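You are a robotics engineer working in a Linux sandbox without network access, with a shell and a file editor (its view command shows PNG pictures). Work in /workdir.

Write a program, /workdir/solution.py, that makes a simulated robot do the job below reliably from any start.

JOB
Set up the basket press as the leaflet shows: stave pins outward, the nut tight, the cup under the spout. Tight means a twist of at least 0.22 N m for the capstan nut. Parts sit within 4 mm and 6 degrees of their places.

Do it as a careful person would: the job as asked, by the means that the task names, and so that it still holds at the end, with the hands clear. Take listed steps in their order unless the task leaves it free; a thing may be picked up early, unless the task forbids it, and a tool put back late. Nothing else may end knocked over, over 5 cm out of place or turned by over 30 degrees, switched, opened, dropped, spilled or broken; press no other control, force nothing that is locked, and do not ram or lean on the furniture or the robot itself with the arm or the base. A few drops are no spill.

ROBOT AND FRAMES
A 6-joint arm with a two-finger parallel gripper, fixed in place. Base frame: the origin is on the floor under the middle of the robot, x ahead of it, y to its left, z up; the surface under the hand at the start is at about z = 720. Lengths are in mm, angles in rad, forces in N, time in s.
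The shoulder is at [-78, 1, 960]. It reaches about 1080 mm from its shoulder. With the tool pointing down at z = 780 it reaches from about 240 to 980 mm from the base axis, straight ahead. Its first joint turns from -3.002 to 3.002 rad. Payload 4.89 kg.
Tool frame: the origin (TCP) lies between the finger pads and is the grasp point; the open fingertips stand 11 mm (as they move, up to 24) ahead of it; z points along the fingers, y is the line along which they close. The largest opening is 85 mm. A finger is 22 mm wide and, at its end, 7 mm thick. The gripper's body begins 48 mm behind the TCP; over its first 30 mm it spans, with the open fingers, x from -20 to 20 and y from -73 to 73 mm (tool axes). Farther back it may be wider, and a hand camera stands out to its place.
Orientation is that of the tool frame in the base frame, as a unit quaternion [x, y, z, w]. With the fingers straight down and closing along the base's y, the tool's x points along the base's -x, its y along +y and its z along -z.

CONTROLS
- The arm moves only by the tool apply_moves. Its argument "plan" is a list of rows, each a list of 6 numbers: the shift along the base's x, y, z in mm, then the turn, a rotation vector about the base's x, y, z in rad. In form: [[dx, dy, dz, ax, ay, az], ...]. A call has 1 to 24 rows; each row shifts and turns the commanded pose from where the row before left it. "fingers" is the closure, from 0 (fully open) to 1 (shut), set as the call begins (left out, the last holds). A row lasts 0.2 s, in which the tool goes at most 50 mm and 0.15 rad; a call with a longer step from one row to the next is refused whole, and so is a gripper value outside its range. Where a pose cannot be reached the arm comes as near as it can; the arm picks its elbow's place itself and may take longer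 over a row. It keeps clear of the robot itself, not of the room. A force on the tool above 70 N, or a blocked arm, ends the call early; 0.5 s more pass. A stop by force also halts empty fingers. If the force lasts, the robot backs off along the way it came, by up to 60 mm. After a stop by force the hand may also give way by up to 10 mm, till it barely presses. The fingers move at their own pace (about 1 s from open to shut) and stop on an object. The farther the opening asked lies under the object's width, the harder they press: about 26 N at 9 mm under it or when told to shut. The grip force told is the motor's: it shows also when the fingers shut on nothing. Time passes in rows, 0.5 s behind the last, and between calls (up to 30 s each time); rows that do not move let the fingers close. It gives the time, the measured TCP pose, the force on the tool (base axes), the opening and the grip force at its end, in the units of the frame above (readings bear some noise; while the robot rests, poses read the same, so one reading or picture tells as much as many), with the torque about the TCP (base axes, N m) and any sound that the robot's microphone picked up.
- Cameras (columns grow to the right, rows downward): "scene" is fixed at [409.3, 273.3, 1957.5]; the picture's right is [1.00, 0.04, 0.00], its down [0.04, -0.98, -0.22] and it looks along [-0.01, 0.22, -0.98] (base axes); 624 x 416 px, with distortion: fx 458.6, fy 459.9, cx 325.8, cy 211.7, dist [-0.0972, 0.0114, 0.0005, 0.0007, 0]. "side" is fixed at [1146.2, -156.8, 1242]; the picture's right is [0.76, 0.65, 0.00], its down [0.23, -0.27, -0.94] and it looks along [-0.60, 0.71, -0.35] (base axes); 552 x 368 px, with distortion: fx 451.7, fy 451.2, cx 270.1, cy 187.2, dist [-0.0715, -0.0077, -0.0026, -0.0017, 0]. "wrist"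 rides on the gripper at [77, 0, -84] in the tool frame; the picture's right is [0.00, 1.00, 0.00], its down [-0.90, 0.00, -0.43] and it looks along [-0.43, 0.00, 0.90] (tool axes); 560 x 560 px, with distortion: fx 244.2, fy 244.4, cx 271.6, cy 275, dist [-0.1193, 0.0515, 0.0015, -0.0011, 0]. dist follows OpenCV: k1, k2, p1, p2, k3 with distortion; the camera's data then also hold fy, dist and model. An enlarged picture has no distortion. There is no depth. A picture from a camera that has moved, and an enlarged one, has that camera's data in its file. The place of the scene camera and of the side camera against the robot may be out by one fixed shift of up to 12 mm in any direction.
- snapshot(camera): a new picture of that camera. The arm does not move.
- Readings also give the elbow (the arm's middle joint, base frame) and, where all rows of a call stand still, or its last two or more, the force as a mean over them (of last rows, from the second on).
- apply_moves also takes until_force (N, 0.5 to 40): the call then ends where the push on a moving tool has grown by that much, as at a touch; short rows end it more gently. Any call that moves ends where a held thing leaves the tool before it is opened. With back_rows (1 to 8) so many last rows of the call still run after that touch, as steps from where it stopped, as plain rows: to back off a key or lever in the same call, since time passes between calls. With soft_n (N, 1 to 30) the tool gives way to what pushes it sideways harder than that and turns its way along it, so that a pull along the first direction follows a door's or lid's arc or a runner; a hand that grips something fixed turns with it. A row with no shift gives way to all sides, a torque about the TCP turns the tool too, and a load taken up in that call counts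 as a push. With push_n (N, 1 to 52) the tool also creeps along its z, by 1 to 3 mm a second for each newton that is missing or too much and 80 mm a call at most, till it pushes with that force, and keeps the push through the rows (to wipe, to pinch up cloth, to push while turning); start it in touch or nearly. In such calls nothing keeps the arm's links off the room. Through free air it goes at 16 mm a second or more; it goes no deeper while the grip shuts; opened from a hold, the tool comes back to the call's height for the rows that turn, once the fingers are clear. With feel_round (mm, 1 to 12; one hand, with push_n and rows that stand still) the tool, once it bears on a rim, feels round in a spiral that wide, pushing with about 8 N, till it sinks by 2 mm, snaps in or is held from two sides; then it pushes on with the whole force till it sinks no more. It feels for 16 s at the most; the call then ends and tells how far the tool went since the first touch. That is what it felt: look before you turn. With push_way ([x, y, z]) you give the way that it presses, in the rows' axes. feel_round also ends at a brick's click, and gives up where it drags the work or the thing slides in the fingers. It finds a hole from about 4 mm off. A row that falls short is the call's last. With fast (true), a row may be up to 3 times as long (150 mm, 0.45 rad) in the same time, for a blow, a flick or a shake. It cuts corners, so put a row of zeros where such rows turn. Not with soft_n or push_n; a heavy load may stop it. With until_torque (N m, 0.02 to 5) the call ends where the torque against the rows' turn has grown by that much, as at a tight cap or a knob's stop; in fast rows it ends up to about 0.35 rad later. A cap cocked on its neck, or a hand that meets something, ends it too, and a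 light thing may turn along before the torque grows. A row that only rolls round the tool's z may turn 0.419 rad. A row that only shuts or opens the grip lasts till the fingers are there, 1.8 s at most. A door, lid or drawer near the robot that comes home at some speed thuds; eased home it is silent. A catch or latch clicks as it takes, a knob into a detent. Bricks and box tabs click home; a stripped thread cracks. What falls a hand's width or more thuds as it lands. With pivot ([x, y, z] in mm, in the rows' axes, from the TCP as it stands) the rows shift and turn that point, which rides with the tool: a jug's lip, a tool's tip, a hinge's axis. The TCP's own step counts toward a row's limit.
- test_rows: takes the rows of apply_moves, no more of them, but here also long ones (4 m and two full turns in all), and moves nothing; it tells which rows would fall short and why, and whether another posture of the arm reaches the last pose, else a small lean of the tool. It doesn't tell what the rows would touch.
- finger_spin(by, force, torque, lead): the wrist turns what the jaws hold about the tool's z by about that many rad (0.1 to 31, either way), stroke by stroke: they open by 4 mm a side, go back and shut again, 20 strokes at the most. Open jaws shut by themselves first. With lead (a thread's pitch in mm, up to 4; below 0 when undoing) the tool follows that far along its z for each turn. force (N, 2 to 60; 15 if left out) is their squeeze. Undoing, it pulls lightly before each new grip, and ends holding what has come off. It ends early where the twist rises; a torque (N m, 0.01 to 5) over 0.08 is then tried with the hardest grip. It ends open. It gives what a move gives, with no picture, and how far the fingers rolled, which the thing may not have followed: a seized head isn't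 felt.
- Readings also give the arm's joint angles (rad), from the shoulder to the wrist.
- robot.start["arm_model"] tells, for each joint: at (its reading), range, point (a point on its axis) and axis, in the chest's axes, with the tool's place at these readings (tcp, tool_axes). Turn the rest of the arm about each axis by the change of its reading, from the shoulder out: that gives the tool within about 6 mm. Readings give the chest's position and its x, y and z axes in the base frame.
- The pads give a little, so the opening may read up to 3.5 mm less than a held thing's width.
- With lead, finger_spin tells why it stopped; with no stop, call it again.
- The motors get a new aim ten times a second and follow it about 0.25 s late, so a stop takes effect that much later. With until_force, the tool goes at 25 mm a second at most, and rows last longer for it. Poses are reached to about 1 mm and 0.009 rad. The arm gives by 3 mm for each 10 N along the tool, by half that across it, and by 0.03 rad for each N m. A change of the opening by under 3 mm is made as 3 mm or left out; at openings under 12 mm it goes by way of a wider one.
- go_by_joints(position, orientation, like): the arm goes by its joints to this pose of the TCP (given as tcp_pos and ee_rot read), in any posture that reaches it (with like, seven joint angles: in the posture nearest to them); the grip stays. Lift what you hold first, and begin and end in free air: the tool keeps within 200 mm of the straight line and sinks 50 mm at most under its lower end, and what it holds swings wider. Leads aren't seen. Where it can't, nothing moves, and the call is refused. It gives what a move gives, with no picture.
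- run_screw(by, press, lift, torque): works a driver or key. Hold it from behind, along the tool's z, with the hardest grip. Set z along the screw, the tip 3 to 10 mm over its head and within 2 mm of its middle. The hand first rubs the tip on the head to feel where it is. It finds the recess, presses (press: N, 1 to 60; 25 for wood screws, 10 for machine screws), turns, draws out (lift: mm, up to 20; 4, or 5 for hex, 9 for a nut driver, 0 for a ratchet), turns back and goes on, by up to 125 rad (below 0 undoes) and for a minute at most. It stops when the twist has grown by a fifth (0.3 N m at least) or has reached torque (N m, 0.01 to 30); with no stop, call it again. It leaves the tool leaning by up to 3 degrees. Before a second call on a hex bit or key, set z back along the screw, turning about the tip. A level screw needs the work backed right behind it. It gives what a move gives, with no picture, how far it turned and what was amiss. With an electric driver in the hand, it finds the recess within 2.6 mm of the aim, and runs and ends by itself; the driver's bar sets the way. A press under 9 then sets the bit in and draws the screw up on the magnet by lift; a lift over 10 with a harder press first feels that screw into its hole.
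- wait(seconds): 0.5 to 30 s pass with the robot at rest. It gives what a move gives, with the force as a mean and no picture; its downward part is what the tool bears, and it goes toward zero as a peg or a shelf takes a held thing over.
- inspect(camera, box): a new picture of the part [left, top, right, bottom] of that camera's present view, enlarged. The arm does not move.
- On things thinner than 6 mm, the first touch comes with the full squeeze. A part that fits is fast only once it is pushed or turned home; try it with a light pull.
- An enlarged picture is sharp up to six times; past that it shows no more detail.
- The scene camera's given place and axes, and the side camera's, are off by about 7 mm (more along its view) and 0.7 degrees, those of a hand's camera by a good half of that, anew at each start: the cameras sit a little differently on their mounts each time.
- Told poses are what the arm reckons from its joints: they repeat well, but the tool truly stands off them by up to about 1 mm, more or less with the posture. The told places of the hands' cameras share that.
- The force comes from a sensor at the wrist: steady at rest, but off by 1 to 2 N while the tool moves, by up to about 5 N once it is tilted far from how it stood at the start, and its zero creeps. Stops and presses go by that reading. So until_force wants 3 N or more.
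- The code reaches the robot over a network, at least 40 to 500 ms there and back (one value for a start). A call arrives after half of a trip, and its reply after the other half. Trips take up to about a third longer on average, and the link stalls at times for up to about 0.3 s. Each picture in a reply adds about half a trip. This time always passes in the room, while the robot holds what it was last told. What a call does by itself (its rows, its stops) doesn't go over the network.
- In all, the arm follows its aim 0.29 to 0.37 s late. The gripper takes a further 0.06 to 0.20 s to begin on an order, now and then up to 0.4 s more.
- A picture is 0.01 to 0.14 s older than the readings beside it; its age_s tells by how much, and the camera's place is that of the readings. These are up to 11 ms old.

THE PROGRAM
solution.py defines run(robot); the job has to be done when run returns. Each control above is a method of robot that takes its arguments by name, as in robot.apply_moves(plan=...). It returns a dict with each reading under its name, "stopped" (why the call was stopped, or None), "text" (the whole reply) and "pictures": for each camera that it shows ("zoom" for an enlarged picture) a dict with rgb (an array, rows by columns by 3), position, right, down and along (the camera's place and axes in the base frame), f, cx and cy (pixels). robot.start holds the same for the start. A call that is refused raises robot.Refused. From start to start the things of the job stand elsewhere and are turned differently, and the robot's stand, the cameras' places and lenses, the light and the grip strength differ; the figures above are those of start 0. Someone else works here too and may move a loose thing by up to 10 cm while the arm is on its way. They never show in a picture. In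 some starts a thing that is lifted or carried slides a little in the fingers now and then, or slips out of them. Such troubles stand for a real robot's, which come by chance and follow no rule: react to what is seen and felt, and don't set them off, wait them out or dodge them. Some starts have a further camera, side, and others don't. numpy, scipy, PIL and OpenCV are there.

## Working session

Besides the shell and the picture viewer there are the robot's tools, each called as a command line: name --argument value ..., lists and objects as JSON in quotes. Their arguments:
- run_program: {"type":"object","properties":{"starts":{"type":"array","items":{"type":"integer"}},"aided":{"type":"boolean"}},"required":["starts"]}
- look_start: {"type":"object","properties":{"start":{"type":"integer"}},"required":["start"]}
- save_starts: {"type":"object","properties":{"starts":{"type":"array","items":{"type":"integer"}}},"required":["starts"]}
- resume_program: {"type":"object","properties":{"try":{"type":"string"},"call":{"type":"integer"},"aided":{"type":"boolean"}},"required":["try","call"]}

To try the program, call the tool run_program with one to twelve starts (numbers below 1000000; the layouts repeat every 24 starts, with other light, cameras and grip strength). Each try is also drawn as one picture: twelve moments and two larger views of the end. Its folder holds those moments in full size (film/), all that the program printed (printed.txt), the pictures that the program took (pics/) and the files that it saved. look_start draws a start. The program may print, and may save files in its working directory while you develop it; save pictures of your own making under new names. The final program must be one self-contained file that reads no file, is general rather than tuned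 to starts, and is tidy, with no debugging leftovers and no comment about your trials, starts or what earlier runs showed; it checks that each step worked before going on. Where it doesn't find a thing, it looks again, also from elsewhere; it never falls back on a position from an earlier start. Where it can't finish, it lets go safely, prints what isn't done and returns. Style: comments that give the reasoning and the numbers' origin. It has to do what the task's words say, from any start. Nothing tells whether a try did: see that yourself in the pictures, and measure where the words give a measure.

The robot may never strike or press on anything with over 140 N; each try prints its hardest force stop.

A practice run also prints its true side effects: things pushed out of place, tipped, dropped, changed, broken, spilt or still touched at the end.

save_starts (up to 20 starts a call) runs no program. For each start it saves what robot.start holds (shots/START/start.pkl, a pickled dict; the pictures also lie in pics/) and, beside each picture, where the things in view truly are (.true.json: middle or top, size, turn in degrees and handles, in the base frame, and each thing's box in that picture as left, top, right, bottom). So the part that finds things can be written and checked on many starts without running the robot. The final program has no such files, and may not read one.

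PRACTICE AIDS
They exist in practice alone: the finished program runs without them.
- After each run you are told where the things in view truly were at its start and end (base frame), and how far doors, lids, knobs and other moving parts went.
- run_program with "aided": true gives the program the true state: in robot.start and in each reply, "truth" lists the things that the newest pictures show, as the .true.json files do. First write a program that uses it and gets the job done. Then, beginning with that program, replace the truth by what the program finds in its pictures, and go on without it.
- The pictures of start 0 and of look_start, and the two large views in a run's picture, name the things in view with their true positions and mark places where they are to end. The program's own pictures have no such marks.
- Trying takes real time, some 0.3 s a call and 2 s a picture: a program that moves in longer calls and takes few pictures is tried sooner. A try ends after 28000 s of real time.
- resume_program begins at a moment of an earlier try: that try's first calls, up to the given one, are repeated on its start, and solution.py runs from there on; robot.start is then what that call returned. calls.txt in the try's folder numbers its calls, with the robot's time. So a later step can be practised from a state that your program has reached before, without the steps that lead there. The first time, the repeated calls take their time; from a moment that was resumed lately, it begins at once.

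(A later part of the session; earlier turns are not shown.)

```bash
cd /workdir; ls dev dev/src; wc -l dev/src/*; ls runs | tail -30
```

```text
dev:
build.py
core.py
e1.py
e2.py
e3.py
e4.py
e5.py
e6.py
e7.py
gt.pkl
hd.py
hooks.py
lib0.py
m1.pkl
m1.py
m2.py
m3.pkl
m3.py
m4.py
m5.py
m6.py
m7.py
m8.py
src
src_011
sv.py
t1.py
t10.py
t11.py
t12.py
t13.py
t2.py
t3.py
t4.py
t5.py
t6.py
t7.py
t8.py
t9.py
vis0.py

dev/src:
00_head.py
10_geom.py
20_models.py
30_arm.py
40_vision.py
45_find.py
50_plan.py
60_job.py
   34 dev/src/00_head.py
  159 dev/src/10_geom.py
  122 dev/src/20_models.py
  147 dev/src/30_arm.py
  286 dev/src/40_vision.py
  191 dev/src/45_find.py
  352 dev/src/50_plan.py
  422 dev/src/60_job.py
 1713 total
002_start1
003_start0
005_start0
006_start0
007_start0
007_start17
007_start5
007_start7
008_start1
008_start10
008_start16
008_start17
008_start2
008_start3
008_start4
008_start5
008_start6
008_start7
008_start8
008_start9
009_start0
010_start0
011_start0
011_start2
011_start4
011_start5
012_start0
013_start0
```

```bash
cd /workdir/dev; cat src/00_head.py src/10_geom.py src/20_models.py
```

```text
"""Set up the basket press as the leaflet shows.

Order of work: pulp bags, staves, hoop, half plates, blocks, pressure disc, capstan nut, cup.

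Every part is a known rigid shape, so it is found by laying the edges of its model on the wrist
camera's pictures. The press doubles as the target that calibrates that camera. Each part is
looked at before it is taken, in the hand, and once it is in place; a step that failed is redone.

Lengths are in mm, angles in rad, forces in N. A pose is a 4 x 4 matrix. The press frame has its
origin on the table under the spindle, x towards the spout and z up.
"""
import functools
import itertools

import cv2
import numpy as np
from scipy import ndimage, sparse
from scipy.spatial import ConvexHull, KDTree
from scipy.spatial.transform import Rotation

TABLE = 720.0  # height of the table top, from the task
X, Y, Z = np.eye(3)
UP = Z
DEG = np.pi / 180


class Trouble(Exception):
    """A step went wrong; it can be redone after another look."""


class GiveUp(Exception):
    """The job can't be finished."""


# ---------------------------------------------------------------------------------- geometry

def turn(vector):
    return Rotation.from_rotvec(vector).as_matrix()


def turn_between(start, end):
    """Rotation vector, in the outer frame, that takes one pose's axes to another's."""
    return Rotation.from_matrix(end[:3, :3] @ start[:3, :3].T).as_rotvec()


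def pose(place=(0, 0, 0), axes=np.eye(3)):
    result = np.zeros(np.broadcast_shapes(np.shape(place)[:-1], np.shape(axes)[:-2]) + (4, 4))
    result[..., :3, :3], result[..., :3, 3], result[..., 3, 3] = axes, place, 1
    return result


def level(x=0.0, y=0.0, z=0.0, yaw=0.0):
    return pose((x, y, z), turn(UP * yaw))


def shifted(frame, by):
    return pose(frame[..., :3, 3] + by, frame[..., :3, :3])


def inverse(frame):
    return pose(-frame[:3, :3].T @ frame[:3, 3], frame[:3, :3].T)


def carry(frame, points):
    """Points given in a frame, or in each of a list of frames, expressed outside it."""
    place = frame[:3, 3] if frame.ndim == 2 else frame[:, None, :3, 3]
    return np.asarray(points, float) @ frame[..., :3, :3].swapaxes(-1, -2) + place


def yaw_of(frame):
    return np.arctan2(frame[1, 0], frame[0, 0])


def tilt_of(frame):
    """Angle between a part's z and straight up."""
    return np.arccos(np.clip(frame[..., 2, 2], -1, 1))


def lean_of(tcp):
    """Angle between the fingers and straight down."""
    return np.pi - tilt_of(tcp)


def wrap(angle, period=2 * np.pi):
    return (angle + period / 2) % period - period / 2


def length(vectors):
    return np.linalg.norm(vectors, axis=-1)


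def unit(vectors):
    return vectors / (length(vectors)[..., None] + 1e-12)


def thinned(points, spacing):
    """One of the points for each cube of that size."""
    return points[np.unique(np.floor(points / spacing), axis=0, return_index=True)[1]]


def lathe(profile, sides=32, frame=None, tube=False):
    """A solid turned about z from (radius, z) pairs; a tube's profile closes on itself."""
    angles = np.arange(sides) * 2 * np.pi / sides
    rings = np.array([np.c_[r * np.cos(angles), r * np.sin(angles), np.full(sides, z)] for r, z in profile])
    return (rings if frame is None else carry(frame, rings)), tube


def box(x0, x1, y0, y1, z0, z1, frame=None):
    rings = np.array([[(x0, y0, z), (x1, y0, z), (x1, y1, z), (x0, y1, z)] for z in (z0, z1)], float)
    return (rings if frame is None else carry(frame, rings)), False


def half_round(profile, chord):
    """A turned solid, cut off flat at y = chord."""
    rings = []
    for r, z in profile:
        angles = np.linspace(np.arcsin(chord / r), np.pi - np.arcsin(chord / r), 13)
        rings.append(np.c_[r * np.cos(angles), r * np.sin(angles), np.full(13, z)])
    return np.array(rings), False


class Shape:
    """Surface made of solids (stacks of rings): triangles, points on its edges and on its faces."""

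    def __init__(self, solids, spacing=3.0, middle=None):
        self.solids, triangles, edges = solids, [], []
        for rings, tube in solids:
            count, sides, _ = rings.shape
            corners = rings.reshape(-1, 3)
            faces = [[k * sides + i, k * sides + (i + 1) % sides,
                      (k + 1) % count * sides + (i + 1) % sides, (k + 1) % count * sides + i]
                     for k in range(count if tube else count - 1) for i in range(sides)]
            if not tube:
                faces += [list(range(sides))[::-1], list(range((count - 1) * sides, count * sides))]
            normals = {}
            for face in faces:
                outline = corners[face]
                normal = unit(np.cross(outline, np.roll(outline, -1, 0)).sum(0))
                triangles += [outline[[0, i, i + 1]] for i in range(1, len(face) - 1)]
                for ends in zip(face, face[1:] + face[:1]):
                    normals.setdefault(tuple(sorted(ends)), []).append(normal)
            edges += [(corners[a], corners[b], *pair) for (a, b), pair in normals.items()]
        self.triangles = np.array(triangles)
        corners = self.triangles.reshape(-1, 3)
        self.middle = (corners.min(0) + corners.max(0)) / 2 if middle is None else np.array(middle, float)
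        self.radius = length(corners - self.middle).max()
        self.hull = corners[ConvexHull(corners).vertices]
        self._sample_edges(np.array(edges), spacing)
        self._sample_faces()

    def fine(self):
        """The same shape with its edge points closer together, for close-ups."""
        return Shape(self.solids, 1.0, self.middle)

    def _sample_edges(self, edges, spacing):
        spans = edges[:, 1] - edges[:, 0]
        counts = np.maximum(1, np.round(length(spans) / spacing)).astype(int)
        which = np.repeat(np.arange(len(edges)), counts)
        along = np.concatenate([(np.arange(n) + 0.5) / n for n in counts])
        self.edge = edges[which, 0] + spans[which] * along[:, None]
        self.tangent = unit(spans[which])
        self.beside = edges[which, 2:]  # normals of the two faces that meet there
        self.crease = (self.beside[:, 0] * self.beside[:, 1]).sum(1) < 0.8  # bent by over 37 degrees

    def _sample_faces(self):
        a, b, c = self.triangles.transpose(1, 0, 2)
        normals = np.cross(b - a, c - a)
        area = np.cumsum(length(normals) / 2)
        which = np.searchsorted(area, np.arange(8.0, area[-1], 16.0))  # a point for each 4 x 4 mm
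        # Steps by the plastic number's inverse powers spread points evenly over a square.
        mix = np.outer(np.arange(len(which)), [0.7549, 0.5698]) % 1
        mix = np.where(mix.sum(1, keepdims=True) > 1, 1 - mix, mix)
        self.face = a[which] + mix[:, :1] * (b - a)[which] + mix[:, 1:] * (c - a)[which]
        self.normal = unit(normals[which])
        self.cloud = np.r_[self.face, self.edge[self.crease]]


def hidden(points, eye, triangles):
    """Which points a triangle hides from the eye (the Moeller-Trumbore test, all against all)."""
    if not len(triangles) or not len(points):
        return np.zeros(len(points), bool)
    rays = (points - eye).astype(np.float32)
    first, second = triangles[:, 1] - triangles[:, 0], triangles[:, 2] - triangles[:, 0]
    offset = eye - triangles[:, 0]
    facing = (np.cross(first, second) * offset).sum(1) > 0
    first, second, offset = (v[facing].astype(np.float32) for v in (first, second, offset))
    across = np.cross(offset, first)
    scale = rays @ np.cross(second, first).T
    u, v = rays @ np.cross(second, offset).T, rays @ across.T
    return ((u >= 0) & (v >= 0) & (u + v <= scale) & ((second * across).sum(1) < 0.999 * scale)).any(1)


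# ------------------------------------------------------------------------------------ shapes
# All sizes were measured by fitting these models to enlarged pictures of the real things.
# Heights count from the table, or from a part's underside.

BOARD_TOP = 12.0
TRAY_FLOOR = 72.0  # the staves stand on it
STEEL_FLOOR = 90.0  # the bags lie on it; the pockets' walls end at the same height
SPINDLE_TOP = 235.0
RING_X = 132.7  # middle of the brass ring that marks the cup's place
POCKETS = (18 + 36 * np.arange(10)) * DEG
POCKET_RADIUS = 67.1  # midway between the steel floor's edge (61.6) and a pocket's back (72.8)

ALONG_X = pose(axes=turn([0, np.pi / 2, 0]))
ALONG_Y = pose(axes=turn([-np.pi / 2, 0, 0]))

PRESS = Shape([
    box(-105, 179.5, -99.7, 99.7, 0, BOARD_TOP),
    lathe([(27.6, BOARD_TOP), (30.5, BOARD_TOP), (30.5, 13.1), (27.6, 13.1)], 32, level(RING_X), tube=True),
    lathe([(30, 60), (92.5, 69), (97.2, 88.6), (96.2, 88.6), (91.2, 72.4), (30, 72.4)], 48, tube=True),
    lathe([(61.5, 73), (61.5, 89.6), (60.7, 90.4)], 48),
    box(-53, 53, -5.3, 5.3, 89, 98),
    lathe([(6, 98), (6, SPINDLE_TOP - 5.2), (4.1, SPINDLE_TOP)], 16),
    box(92, 120.2, -15.5, 15.5, 69, 73),
    box(94, 120.2, 13.5, 15.5, 73, 84.3),
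    box(94, 120.2, -15.5, -13.5, 73, 84.3),
    *[box(72.8, 76.4, -19.3, 19.3, 72.4, 90.3, level(yaw=a)) for a in POCKETS]], 5.0, (0, 0, STEEL_FLOOR))

STAVE = [(np.array([[(-16.8, -5, z), (16.8, -5, z), (16.8, y, z), (-16.8, y, z)]
                    for y, z in ((5, 0), (5, 92.7), (2, 98))], float), False),  # tapered at the top
         lathe([(3.5, 5), (3.5, 12)], 10, level(z=68.7) @ ALONG_Y)]
NUT_ARM = [(4.9, 16), (4.9, 42), (7.9, 45), (7.9, 53), (5.4, 56)]

SHAPES = {
    # Bag and half plate have their origin on the spindle's axis, as they lie in the press.
    "bag": Shape([half_round([(54, 0), (57.5, 7), (57.5, 39), (56.5, 46.8)], 9.3)]),
    # The pin is on the stave's +y side.
    "stave": Shape(STAVE, middle=(0, 0, 49)),
    "hoop": Shape([lathe([(78.3, 0), (78.3, 17.5), (75.8, 17.5), (75.8, 0)], 48, tube=True),
                   box(78.3, 101.5, -6.2, 6.2, 0, 18.2), box(-101.5, -78.3, -6.2, 6.2, 0, 18.2)], 4.0),
    "plate": Shape([half_round([(58.4, 0), (58.4, 12.1)], 8.3), box(-39.7, 39.7, 20.4, 35.9, 12.1, 28.1)]),
    "block": Shape([box(-44.9, 44.9, -12.9, 12.9, 0, 30.2)]),
    "disc": Shape([lathe([(30, 0), (30, 7), (15.5, 9), (15.5, 18.5), (14, 20), (6.9, 20), (6.9, 0)], tube=True)]),
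    "nut": Shape([lathe([(16, 0), (16, 25), (14, 27), (6.3, 27), (6.3, 0)], tube=True),
                  *[lathe(NUT_ARM, 16, level(z=17, yaw=a) @ ALONG_X) for a in (0, np.pi)]], 2.5),
    "cup": Shape([lathe([(24, 0), (27.7, 41.8), (24.5, 41.8), (21, 4), (1, 4), (1, 0)], tube=True)]),
    # These two are only kept clear of. The leaflet leans back by 27 degrees.
    "rack": Shape([box(-98, 98, -30.7, 30.7, 0, 18.5)], 5.0),
    "leaflet": Shape([box(-212, 212, 0, 1, 0, 300, pose(axes=turn([-27 * DEG, 0, 0])))], 8.0),
}
PIN, STAVE_BODY = Shape(STAVE[1:], 1.5), Shape(STAVE[:1])
COUNTS = {"leaflet": 1, "rack": 2, "hoop": 1, "plate": 2, "bag": 2, "block": 2, "disc": 1, "cup": 1, "nut": 1, "stave": 10}

# Colours as log(R / B) and log(R B / G G), less the table's own, which cancels the camera's cast:
# the middle of each kind's range in these two measures, then half the range's width.
TINTS = {"stave": (1.12, -0.07, 0.30, 0.15), "bag": (0.53, -0.06, 0.14, 0.08), "plate": (0.73, -0.06, 0.20, 0.09),
         "block": (0.69, 0.14, 0.28, 0.08), "rack": (0.79, 0.14, 0.25, 0.08), "hoop": (0.13, 0.01, 0.17, 0.10),
         "disc": (0.24, 0.08, 0.14, 0.10), "cup": (0.36, 0.0, 0.15, 0.08), "nut": (1.15, -0.32, 0.55, 0.22),
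         "leaflet": (0.36, 0.03, 0.15, 0.10), "pin": (1.1, -0.5, 0.7, 0.3), "table": (0.0, 0.0, 0.10, 0.08)}

# The bench that the press is screwed to, in the press frame: least and greatest x, then y.
# Walls rise behind it and at its -x end, and the corner at the other end is kept for a jug.
BENCH = (-700.0, 700.0, -235.0, 480.0)
JUG_CORNER = (510.0, 330.0, 260.0)  # x and y beyond which, and z under which, the hand doesn't go


# -------------------------------------------------------------------------------------- hand

CAMERA = pose((77, 0, -84), np.array([[0, 1, 0], [-0.9028, 0, -0.4299], [-0.4299, 0, 0.9028]]).T)
FULL_GAP = 85.0


def tip_reach(gap):
    """How far the fingertips stand ahead of the TCP: they swing on links 57 mm long."""
    return 10.5 + 57.15 * (np.sqrt(1 - (gap / 114.3 - 0.086) ** 2) - 0.752)


class Hand:
    """The gripper at one opening, as convex pieces in the tool frame (measured from side views)."""

    def __init__(self, gap):
        half, tip = gap / 2, tip_reach(gap)
        elbow = np.array([63.5 + 8 * gap / FULL_GAP, -62 - 32 * gap / FULL_GAP])
        outlines = [  # half width in x, and outline in (y, z), of one finger's pieces
            (11, [(half, tip), (half + 7, tip), (half + 7, tip - 38), (half, tip - 38)]),
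            (8.5, [(half + 7, tip - 6), (half + 13.5, tip - 6), (half + 13.5, tip - 38), (half + 7, tip - 38)]),
            (14, [(half + 8, tip - 37), (half + 29, tip - 41), (half + 33, tip - 47), elbow, elbow - (4, 11), (30, -92)]),
            (19.5, [(half, tip - 39), (half + 14, tip - 39), (22, -85), (5, -80)])]
        pieces = [np.array([(x, side * y, z) for y, z in outline for x in (-width, width)])
                  for side in (-1, 1) for width, outline in outlines]
        pieces += [solid[0].reshape(-1, 3) for solid in (
            (np.array([[(x, s * y, z) for x in (-20, 20) for s in (-1, 1)] for y, z in ((22, -48), (42, -75), (42, -92))]),),
            lathe([(41, -92), (41, -180)], 8), lathe([(50, -180), (50, -290)], 8),
            box(-55, -30, -18, 18, -119, -79),  # connector
            box(-15, 15, -15, 15, -29, -2, CAMERA), box(35, 72, -6, 6, -128, -103))]  # camera and its bracket
        self.corners = np.concatenate(pieces)
        self.planes, triangles = [], []
        for piece in pieces:
            hull = ConvexHull(piece)
            self.planes.append(np.unique(hull.equations.round(4), axis=0))
            for face, plane in zip(piece[hull.simplices], hull.equations):
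                outward = np.cross(face[1] - face[0], face[2] - face[0]) @ plane[:3] > 0
                triangles.append(face if outward else face[::-1])
        self.triangles = np.array(triangles)

    def skin(self):
        """Points about 10 mm apart on the hand's surface."""
        mix = np.array([(a, b, 12 - a - b) for a in range(13) for b in range(13 - a)]) / 12
        return np.r_[self.corners, thinned((mix @ self.triangles).reshape(-1, 3), 12.0)]

    def distance(self, points):
        """Least distance of points (tool frame) from the hand, never too great; below 0 inside it."""
        if not len(points):
            return np.inf
        return min((points @ planes[:, :3].T + planes[:, 3]).max(1).min() for planes in self.planes)


@functools.lru_cache(maxsize=None)
def hand_at(gap):
    return Hand(gap)
```

```bash
cd /workdir/dev; cat src/30_arm.py src/40_vision.py
```

```text
# --------------------------------------------------------------------------------------- arm
# Link lengths and joint ranges are those of robot.start["arm_model"], less a margin.
# The functions of a pose also take a list of poses.

SHOULDER = np.array([60.0, 0.0, 960.0])  # where the first axis meets the second
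UPPER_ARM, FOREARM, SIDE_OFFSET, WRIST_LINK, TOOL_LENGTH = 425.0, 392.0, 134.0, 100.0, 242.0
LINK_RADIUS = 46.0  # of the forearm's end and of the wrist's housings, from the scene picture
ROLL_LIMIT = 2.97
DOWN = np.diag([-1.0, 1.0, -1.0])  # tool axes with the fingers straight down
STILL = [0.0] * 6


def tool_axes(yaw, tilt=0.0):
    """Fingers down, the camera looking towards yaw; tilt swings the fingertips that way too."""
    return turn(np.multiply.outer(yaw, UP)) @ turn([0, -tilt, 0]) @ DOWN


def wrist_of(tcp):
    """The wrist's middle, from the shoulder; the elbow's axis; the way of the wrist's middle link."""
    wrist = tcp[..., :3, 3] - TOOL_LENGTH * tcp[..., :3, 2] - SHOULDER
    base = np.arctan2(wrist[..., 1], wrist[..., 0]) - np.arcsin(np.minimum(1, SIDE_OFFSET / length(wrist[..., :2])))
    side = np.stack([-np.sin(base), np.cos(base), 0 * base], -1)
    return wrist, side, unit(np.cross(tcp[..., :3, 2], side))


def joints(tcp):
    """First joint, elbow bend and tool roll at a pose. The bend is 0 beyond reach."""
    wrist, side, link = wrist_of(tcp)
    span = length(wrist - SIDE_OFFSET * side - WRIST_LINK * link)
    bend = np.arccos(np.clip((span ** 2 - UPPER_ARM ** 2 - FOREARM ** 2) / (2 * UPPER_ARM * FOREARM), -1, 1))
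    # A nearly straight elbow moves badly, and so does a wrist close to the first axis.
    sound = (bend > 0.22) & (bend < 2.80) & (length(wrist[..., :2]) > SIDE_OFFSET + 90)
    roll = np.arctan2((link * tcp[..., :3, 1]).sum(-1), -(link * tcp[..., :3, 0]).sum(-1))
    return np.arctan2(-side[..., 0], side[..., 1]), bend * sound, roll


def links(tcp):
    """Points along the middles of the wrist's housings and of the forearm."""
    wrist, side, link = wrist_of(tcp)
    knee = wrist - WRIST_LINK * link
    end = knee - SIDE_OFFSET * side
    span = length(end)[..., None]
    cosine = np.clip((UPPER_ARM ** 2 + span ** 2 - FOREARM ** 2) / (2 * UPPER_ARM * span), -1, 1)
    elbow = UPPER_ARM / span * (cosine * end + np.sqrt(1 - cosine ** 2) * np.cross(end, side))
    return SHOULDER + np.stack([*(knee + along * link for along in (-25, 10, 50)),
                                *(end + along * side for along in (-25, 5, 35, 65, 100)),
                                *(end + share * (elbow - end) for share in np.arange(0.1, 0.75, 0.1))], -2)


def reachable(tcp):
    base, bend, roll = joints(tcp)
    return (bend > 0) & (np.abs(roll) < ROLL_LIMIT) & (np.abs(base) < 2.8)


def bearing(point):
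    return np.arctan2(point[..., 1] - SHOULDER[1], point[..., 0] - SHOULDER[0])


def within_reach(tcp):
    """The pose itself, or the nearest one in or out along its bearing that the arm reaches."""
    outward = turn(UP * bearing(tcp[:3, 3]))[:, 0]
    sign = -1 if length(tcp[:2, 3] - SHOULDER[:2]) > 550 else 1
    candidates = shifted(tcp, np.outer(sign * np.arange(0, 500, 5), outward))
    return candidates[np.argmax(joints(candidates)[1] > 0)]


def attitude(tcp, place):
    """The tool's lean (a rotation vector) and spin, both taken against the bearing of a place near
    it. Blending these four numbers swings the tool round the base without winding up the wrist."""
    axes = turn(-UP * bearing(place)) @ tcp[:3, :3]
    lean = unit(np.cross(-UP, axes[:, 2])) * lean_of(tcp)
    base, _, roll = joints(tcp)
    near = wrap(base - bearing(place)) - roll
    return np.r_[lean, near + wrap(yaw_of(turn(-lean) @ axes @ DOWN) - near)]


def axes_at(places, attitudes):
    return turn(np.outer(bearing(places), UP)) @ turn(attitudes[:, :3]) @ tool_axes(attitudes[:, 3])


def line(start, end, step=45.0, swing=0.14):
    """Poses along the straight way, each within a row's limits (50 mm, 0.15 rad) of the last."""
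    shift, rotation = end[:3, 3] - start[:3, 3], turn_between(start, end)
    count = max(1, int(np.ceil(max(length(shift) / step, length(rotation) / swing))))
    shares = np.arange(1, count + 1)[:, None] / count
    return list(pose(start[:3, 3] + shift * shares, turn(rotation * shares) @ start[:3, :3]))


def paced(poses, step=45.0, swing=0.135):
    """Of poses that lie close together, as few as keep each row within a step and a swing."""
    kept = [poses[0]]
    for now, following in zip(poses[1:], poses[2:]):
        if length(following[:3, 3] - kept[-1][:3, 3]) > step or length(turn_between(kept[-1], following)) > swing:
            kept += line(kept[-1], now, step, swing)
    return kept[1:] + line(kept[-1], poses[-1], step, swing)


def arc(start, end, height):
    """Poses up to a height, round the base, and down to the end."""
    first, last = (np.r_[bearing(p[:3, 3]), length(p[:2, 3] - SHOULDER[:2]), max(p[2, 3], height), attitude(p, p[:3, 3])]
                   for p in (start, end))
    way = np.linspace(first, last, 120)
    places = np.c_[SHOULDER[:2] + way[:, 1:2] * np.c_[np.cos(way[:, 0]), np.sin(way[:, 0])], way[:, 2]]
    way = [within_reach(p) for p in pose(places, axes_at(places, way[:, 3:]))]
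    return line(start, way[0]) + paced(way) + line(way[-1], end)


class Arm:
    """Sends paths to the robot and keeps its latest readings."""

    def __init__(self, robot):
        self.robot = robot
        self.note(robot.start)

    def note(self, reply):
        self.reply = reply
        self.tcp = pose(reply["tcp_pos"], Rotation.from_quat(reply["ee_rot"]).as_matrix())
        self.gap = reply["finger_gap"]
        self.force = np.array(reply.get("mean force", reply["force"]), float)
        self.torque = np.array(reply["torque"], float)
        return reply

    def rows(self, plan, gap=None, **options):
        """One call of apply_moves; returns why the arm stopped early, or None."""
        if gap is not None:
            options["fingers"] = float(np.clip(1 - gap / FULL_GAP, 0, 1))
        return self.note(self.robot.apply_moves(plan=np.asarray(plan, float).tolist(), **options))["stopped"]

    def grasp(self, gap):
        self.rows([STILL] * 3, gap)

    def follow(self, poses, gap=None, **options):
        """Go through the poses; returns why the arm stopped early, or None."""
        poses = list(poses)
        while poses:
            poses = line(self.tcp, poses[0], 49.5, 0.149) + poses[1:]
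            batch, poses = poses[:24], poses[24:]
            plan = [np.r_[b[:3, 3] - a[:3, 3], turn_between(a, b)] for a, b in zip([self.tcp] + batch, batch)]
            stopped, gap = self.rows(plan, gap, **options), None
            if stopped:
                return stopped
        return None

    def move(self, goal, step=45.0, gap=None, **options):
        return self.follow(line(self.tcp, goal, step), gap, **options)


# ------------------------------------------------------------------------------------ vision

def edge_field(rgb, floor=None):
    """Edges as a field of doubled angles, near length 1 on a clear edge whatever its contrast."""
    gx, gy = (cv2.Sobel(rgb, cv2.CV_32F, *order, scale=1 / 8) for order in ((1, 0), (0, 1)))
    xx, yy, xy = (gx * gx).sum(2), (gy * gy).sum(2), (gx * gy).sum(2)
    floor = floor or max(16.0, 9 * float(np.median(xx + yy)))  # three times the noise, 4 levels at least
    return np.dstack([xx - yy, 2 * xy]) / (xx + yy + floor)[..., None]


def doubled_angle(normals):
    return np.c_[normals[:, 0] ** 2 - normals[:, 1] ** 2, 2 * normals[:, 0] * normals[:, 1]]


class View:
    """One picture with its camera. mount corrects the camera's told pose, in its own axes;
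    blue is the table's colour as this camera sees it."""

    def __init__(self, picture, mount=None, tcp=None, gap=FULL_GAP, blue=(0, 0)):
        left, _, right = np.linalg.svd(np.c_[picture["right"], picture["down"], picture["along"]])
        self.told = pose(picture["position"], left @ right)
        self.mount = np.eye(4) if mount is None else mount
        self.tcp, self.gap, self.blue = tcp, gap, blue
        self.focal = np.array([picture["f"], picture.get("fy", picture["f"])])
        self.centre = np.array([picture["cx"], picture["cy"]])
        self.distortion = np.array(picture.get("dist", np.zeros(5)), float)
        self.raw = np.asarray(picture["rgb"])
        self.size = np.array(self.raw.shape[1::-1])

    def rgb(self):
        return cv2.GaussianBlur(np.float32(self.raw), (0, 0), 0.8)

    def tinted(self, blue):
        self.blue = blue
        self.__dict__.pop("hue", None)
        return self

    @property
    def camera(self):
        return self.told @ self.mount

    @property
    def eye(self):
        return self.camera[:3, 3]

    def project(self, points):
        seen = carry(inverse(self.camera), points)
        flat = seen[..., :2] / np.maximum(seen[..., 2:], 1e-3)
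        if self.distortion.any():
            k1, k2, p1, p2, _ = self.distortion
            x, y = np.clip(flat[..., 0], -1.6, 1.6), np.clip(flat[..., 1], -1.6, 1.6)
            r2 = x * x + y * y
            gain = 1 + k1 * r2 + k2 * r2 * r2
            flat = np.stack([x * gain + 2 * p1 * x * y + p2 * (r2 + 2 * x * x),
                             y * gain + p1 * (r2 + 2 * y * y) + 2 * p2 * x * y], -1)
        return flat * self.focal + self.centre

    def inside(self, pixels, margin=2):
        return ((pixels >= margin) & (pixels < self.size - 1 - margin)).all(-1)

    def scale(self, point):
        """Pixels for each mm at a point."""
        return self.focal[0] / max(carry(inverse(self.camera), point)[2], 30.0)

    @staticmethod
    def read(image, pixels):
        """Values of an image between its pixels; 0 outside it."""
        grid = np.clip(pixels, -9, 9999).astype(np.float32)
        values = cv2.remap(image, np.atleast_2d(grid[..., 0]), np.atleast_2d(grid[..., 1]), cv2.INTER_LINEAR)
        return values.reshape(pixels.shape[:-1] + image.shape[2:])

    def grain(self):
        return edge_field(self.rgb)

    def hue(self):
        """The two colour measures of TINTS for each pixel."""
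        return np.log(self.rgb + 4) @ np.float32([[1, 1], [0, -2], [-1, 1]]) - np.float32(self.blue)

    def hand_triangles(self):
        if self.tcp is None:
            return np.zeros((0, 3, 3))
        return carry(self.tcp, hand_at(round(self.gap)).triangles)


def occluders(view, middle, radius, others):
    """Triangles of the hand, and of those other things that may stand before a ball."""
    sight = middle - view.eye
    found = [view.hand_triangles]
    for shape, frame in others:
        to_other = carry(frame, shape.middle) - view.eye
        share = np.clip(to_other @ sight / (sight @ sight), 0, 1)
        if length(to_other - share * sight) < shape.radius + radius * share:
            found.append(carry(frame, shape.triangles))
    return np.concatenate(found)


class Outline:
    """The edge points of a shape that a view shows: its contour, and its creases."""

    def __init__(self, view, shape, frame, others=()):
        eye = carry(inverse(frame), view.eye)
        facing = (shape.beside * (eye - shape.edge)[:, None]).sum(2) > 0
        contour = facing[:, 0] != facing[:, 1]
        keep = np.flatnonzero(contour | (facing.all(1) & shape.crease))
        keep = keep[view.inside(view.project(carry(frame, shape.edge[keep])))]
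        lifted = shape.edge[keep] + 0.15 * shape.beside[keep].sum(1)  # off the surface, which would hide itself
        clear = ~hidden(lifted, eye, shape.triangles)
        keep, lifted = keep[clear], lifted[clear]
        screen = occluders(view, carry(frame, shape.middle), shape.radius, others)
        keep = keep[~hidden(carry(frame, lifted), view.eye, screen)]
        self.view, self.points, self.tangents, self.contour = view, shape.edge[keep], shape.tangent[keep], contour[keep]
        self.found = self.normals = self.weights = None

    def pixels(self, frame):
        """The points in the picture, and the unit normals of their edges there."""
        pixels = self.view.project(carry(frame, self.points))
        along = unit(self.view.project(carry(frame, self.points + 0.5 * self.tangents)) - pixels)
        return pixels, np.c_[-along[:, 1], along[:, 0]]

    def match(self, frame, window):
        """Seek each point's edge within a window (pixels) along its normal."""
        pixels, normals = self.pixels(frame)
        steps = np.arange(-window - 1, window + 1.01, 0.5)
        ladder = pixels[:, None] + normals[:, None] * steps[:, None]
        sideways = normals[:, None, ::-1] * (1.5, -1.5)
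        profile = sum(View.read(self.view.rgb, ladder + k * sideways) for k in (-1, 0, 1)) / 3
        slope, steps = length(profile[:, 2:] - profile[:, :-2]), steps[2:-2]
        before, here, after = slope[:, :-2], slope[:, 1:-1], slope[:, 2:]
        peaks = np.where((here >= before) & (here >= after), here, 0)
        best = np.arange(len(pixels)), np.argmax(np.sqrt(peaks) * np.exp(-0.5 * (steps / (0.8 * window)) ** 2), 1)
        between = (before[best] - after[best]) / np.minimum(before[best] - 2 * here[best] + after[best], -1e-6)
        self.found = pixels + normals * (steps[best[1]] + 0.25 * np.clip(between, -1, 1))[:, None]
        self.normals = normals
        # A step of 20 levels a pixel is a sure edge. Creases are rounded, so they count for less.
        self.weights = (np.minimum(peaks[best], 20) / 20 * (peaks[best] > 3) * np.where(self.contour, 1.0, 0.6)
                        * self.view.inside(pixels, window + 2))

    def misfit(self, frame):
        return ((self.view.project(carry(frame, self.points)) - self.found) * self.normals).sum(1)

    def support(self, frame):
        """For each point, about 1 where the picture has an edge of its direction, else about 0."""
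        pixels, normals = self.pixels(frame)
        return (View.read(self.view.grain, pixels) * doubled_angle(normals)).sum(1)


def solve(misfit, weights, spread, tolerance, start=None):
    """Robust Gauss-Newton. spread is how far each unknown is likely to lie from 0; a misfit
    well over the tolerance (pixels) is taken for a wrong edge."""
    values = np.zeros(len(spread)) if start is None else start
    base = misfit(values)
    slopes = np.array([(misfit(values + 1e-4 * e) - base) / 1e-4 for e in np.eye(len(values))]).T
    prior, change = 1 / np.asarray(spread) ** 2, np.zeros(len(values))
    for _ in range(8):
        trust = weights ** 2 / (1 + ((base + slopes @ change) / tolerance) ** 2)
        change = -np.linalg.solve(slopes.T @ (slopes * trust[:, None]) + np.diag(prior),
                                  slopes.T @ (trust * base) + prior * values)
    return values + change


def nudged(frame, values, basis):
    """A pose shifted by values[:3] and turned by values[3:], along and about the axes of basis."""
    return basis @ pose(values[:3], turn(values[3:])) @ inverse(basis) @ frame


STANDING = (20, 20, 1e-4, 1e-6, 1e-6, 0.3)  # a thing that rests at a known height: x, y and yaw are free


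def refine(shape, frame, views, others=(), spread=STANDING, reach=2.5, basis=None):
    """Pull a pose, good to about reach (mm), onto the pictures' edges."""
    basis = pose(carry(frame, shape.middle)) if basis is None else basis
    values, now = np.zeros(6), frame
    for share in (1.0, 0.7, 0.45, 0.3, 0.0):
        if share in (1.0, 0.45):
            outlines = [o for o in (Outline(view, shape, now, others) for view in views) if len(o.points) > 5]
        if not outlines:
            break
        windows = [max(2.0, round(share * reach * o.view.scale(carry(now, shape.middle)))) for o in outlines]
        for outline, window in zip(outlines, windows):
            outline.match(now, window)
        values = solve(lambda v: np.concatenate([o.misfit(nudged(frame, v, basis)) for o in outlines]),
                       np.concatenate([o.weights for o in outlines]), spread, max(windows) / 4, values)
        now = nudged(frame, values, basis)
    return now


def sweep(shape, frame, views, span, step, turns=(0.0,), others=(), basis=None):
    """Try shifts within +-span and the given turns, in the x-y plane of basis (else a level one).
    Returns the pose whose edges fit best."""
    middle = carry(frame, shape.middle)
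    basis = pose(middle) if basis is None else basis
    steps = np.arange(-span, span + 1e-6, step)
    shifts = np.array([(x, y, 0) for x in steps for y in steps]) @ basis[:3, :3].T
    fields = [cv2.GaussianBlur(view.grain, (0, 0), max(0.6, 0.45 * step * view.scale(middle))) for view in views]
    best, best_score = frame, -np.inf
    for angle in turns:
        turned = nudged(frame, (0, 0, 0, 0, 0, angle), basis)
        scores, count = np.zeros(len(shifts)), 1
        for view, field in zip(views, fields):
            outline = Outline(view, shape, turned, others)
            if len(outline.points) > 5:
                thin = slice(None, None, len(outline.points) // 250 + 1)
                normals = outline.pixels(turned)[1][thin]
                pixels = view.project(carry(turned, outline.points[thin]) + shifts[:, None])
                scores += (View.read(field, pixels) * doubled_angle(normals)).sum((1, 2))
                count += len(normals)
        if scores.max() / count > best_score:
            best, best_score = shifted(turned, shifts[scores.argmax()]), scores.max() / count
    return best


def edge_support(shape, frame, views, others=()):
    """Mean support of a shape's contour in the views, and the number of points it rests on."""
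    values = [np.zeros(0)]
    for view in views:
        outline = Outline(view, shape, frame, others)
        if len(outline.points):
            values.append(outline.support(frame)[outline.contour])
    values = np.concatenate(values)
    return (values.mean() if len(values) else 0.0), len(values)


def tint_match(hue, kind):
    """Near 1 for colours within a kind's range, near 0 well outside it."""
    first, second, first_width, second_width = TINTS[kind]
    off = ((hue[..., 0] - first) / first_width) ** 2 + ((hue[..., 1] - second) / second_width) ** 2
    return 1 / (1 + off * off * off)


def tint_support(kind, shape, frame, views, others=()):
    """How much of a shape's visible surface has the colour of that kind."""
    values = [np.zeros(1)]
    thin = slice(None, None, len(shape.face) // 300 + 1)
    for view in views:
        eye = carry(inverse(frame), view.eye)
        points = (shape.face + 0.2 * shape.normal)[thin][(unit(eye - shape.face) * shape.normal).sum(1)[thin] > 0.2]
        points = carry(frame, points[~hidden(points, eye, shape.triangles)])
        points = points[view.inside(view.project(points))]
        points = points[~hidden(points, view.eye, occluders(view, carry(frame, shape.middle), shape.radius, others))]
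        if len(points):
            values.append(tint_match(View.read(view.hue, view.project(points)), kind))
    return np.concatenate(values).mean()


def spot_tray(view):
    """The red tray round its grey floor: returns the middle and how red the ring is."""
    logs = np.log(view.rgb + 3)
    # This measure ignores a warm or cool light. The tray has 0.4 to 0.8; tiles and woods have under 0.2.
    red = np.clip((logs @ (1, -2, 1) - 0.2) / 0.2, 0, 1).astype(np.float32)
    step = 3.0
    grid = np.stack(np.meshgrid(np.arange(-600, 1200, step), np.arange(-1100, 1100, step), [TABLE + 85.0]), -1)[:, :, 0]
    flat = View.read(red, view.project(grid))
    radius = step * length(np.stack(np.meshgrid(np.arange(-42, 43), np.arange(-42, 43)), -1))
    ring, rest = (radius > 64) & (radius < 95), (radius < 58) | ((radius > 105) & (radius < 125))
    score = cv2.filter2D(flat, -1, (ring / ring.sum() - rest / rest.sum()).astype(np.float32))
    best = np.unravel_index(score.argmax(), score.shape)
    return grid[best] * (1, 1, 0) + TABLE * UP, float(score[best])


def calibrate(views, frames):
    """Solve for the camera's mount and the press's pose together. frames holds the press as each
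    view alone shows it; they disagree by the mount's error, which turns with the tool."""
    press = level(*np.mean([f[:2, 3] for f in frames], 0), TABLE, yaw_of(frames[0]))
    outlines = [Outline(view, PRESS, frame) for view, frame in zip(views, frames)]
    spread = (20, 20, 0.05, 1e-6, 1e-6, 0.1) + (6,) * 3 + (0.01,) * 3

    def misfit(values):
        for view in views:
            view.mount = pose(values[6:9], turn(values[9:]))
        return np.concatenate([o.misfit(nudged(press, values[:6], press)) for o in outlines])

    values = np.zeros(12)
    for tolerance in (20.0, 3.0, 1.0, 0.6, 0.5):
        if tolerance != 3.0:
            for outline, frame in zip(outlines, frames):
                outline.match(frame, 3.0)
        values = solve(misfit, np.concatenate([o.weights for o in outlines]), spread, tolerance, values)
        error = np.abs(misfit(values))[np.concatenate([o.weights for o in outlines]) > 0.3]
        frames = [nudged(press, values[:6], press)] * len(views)
    return frames[0], views[0].mount, float(np.median(error))
```

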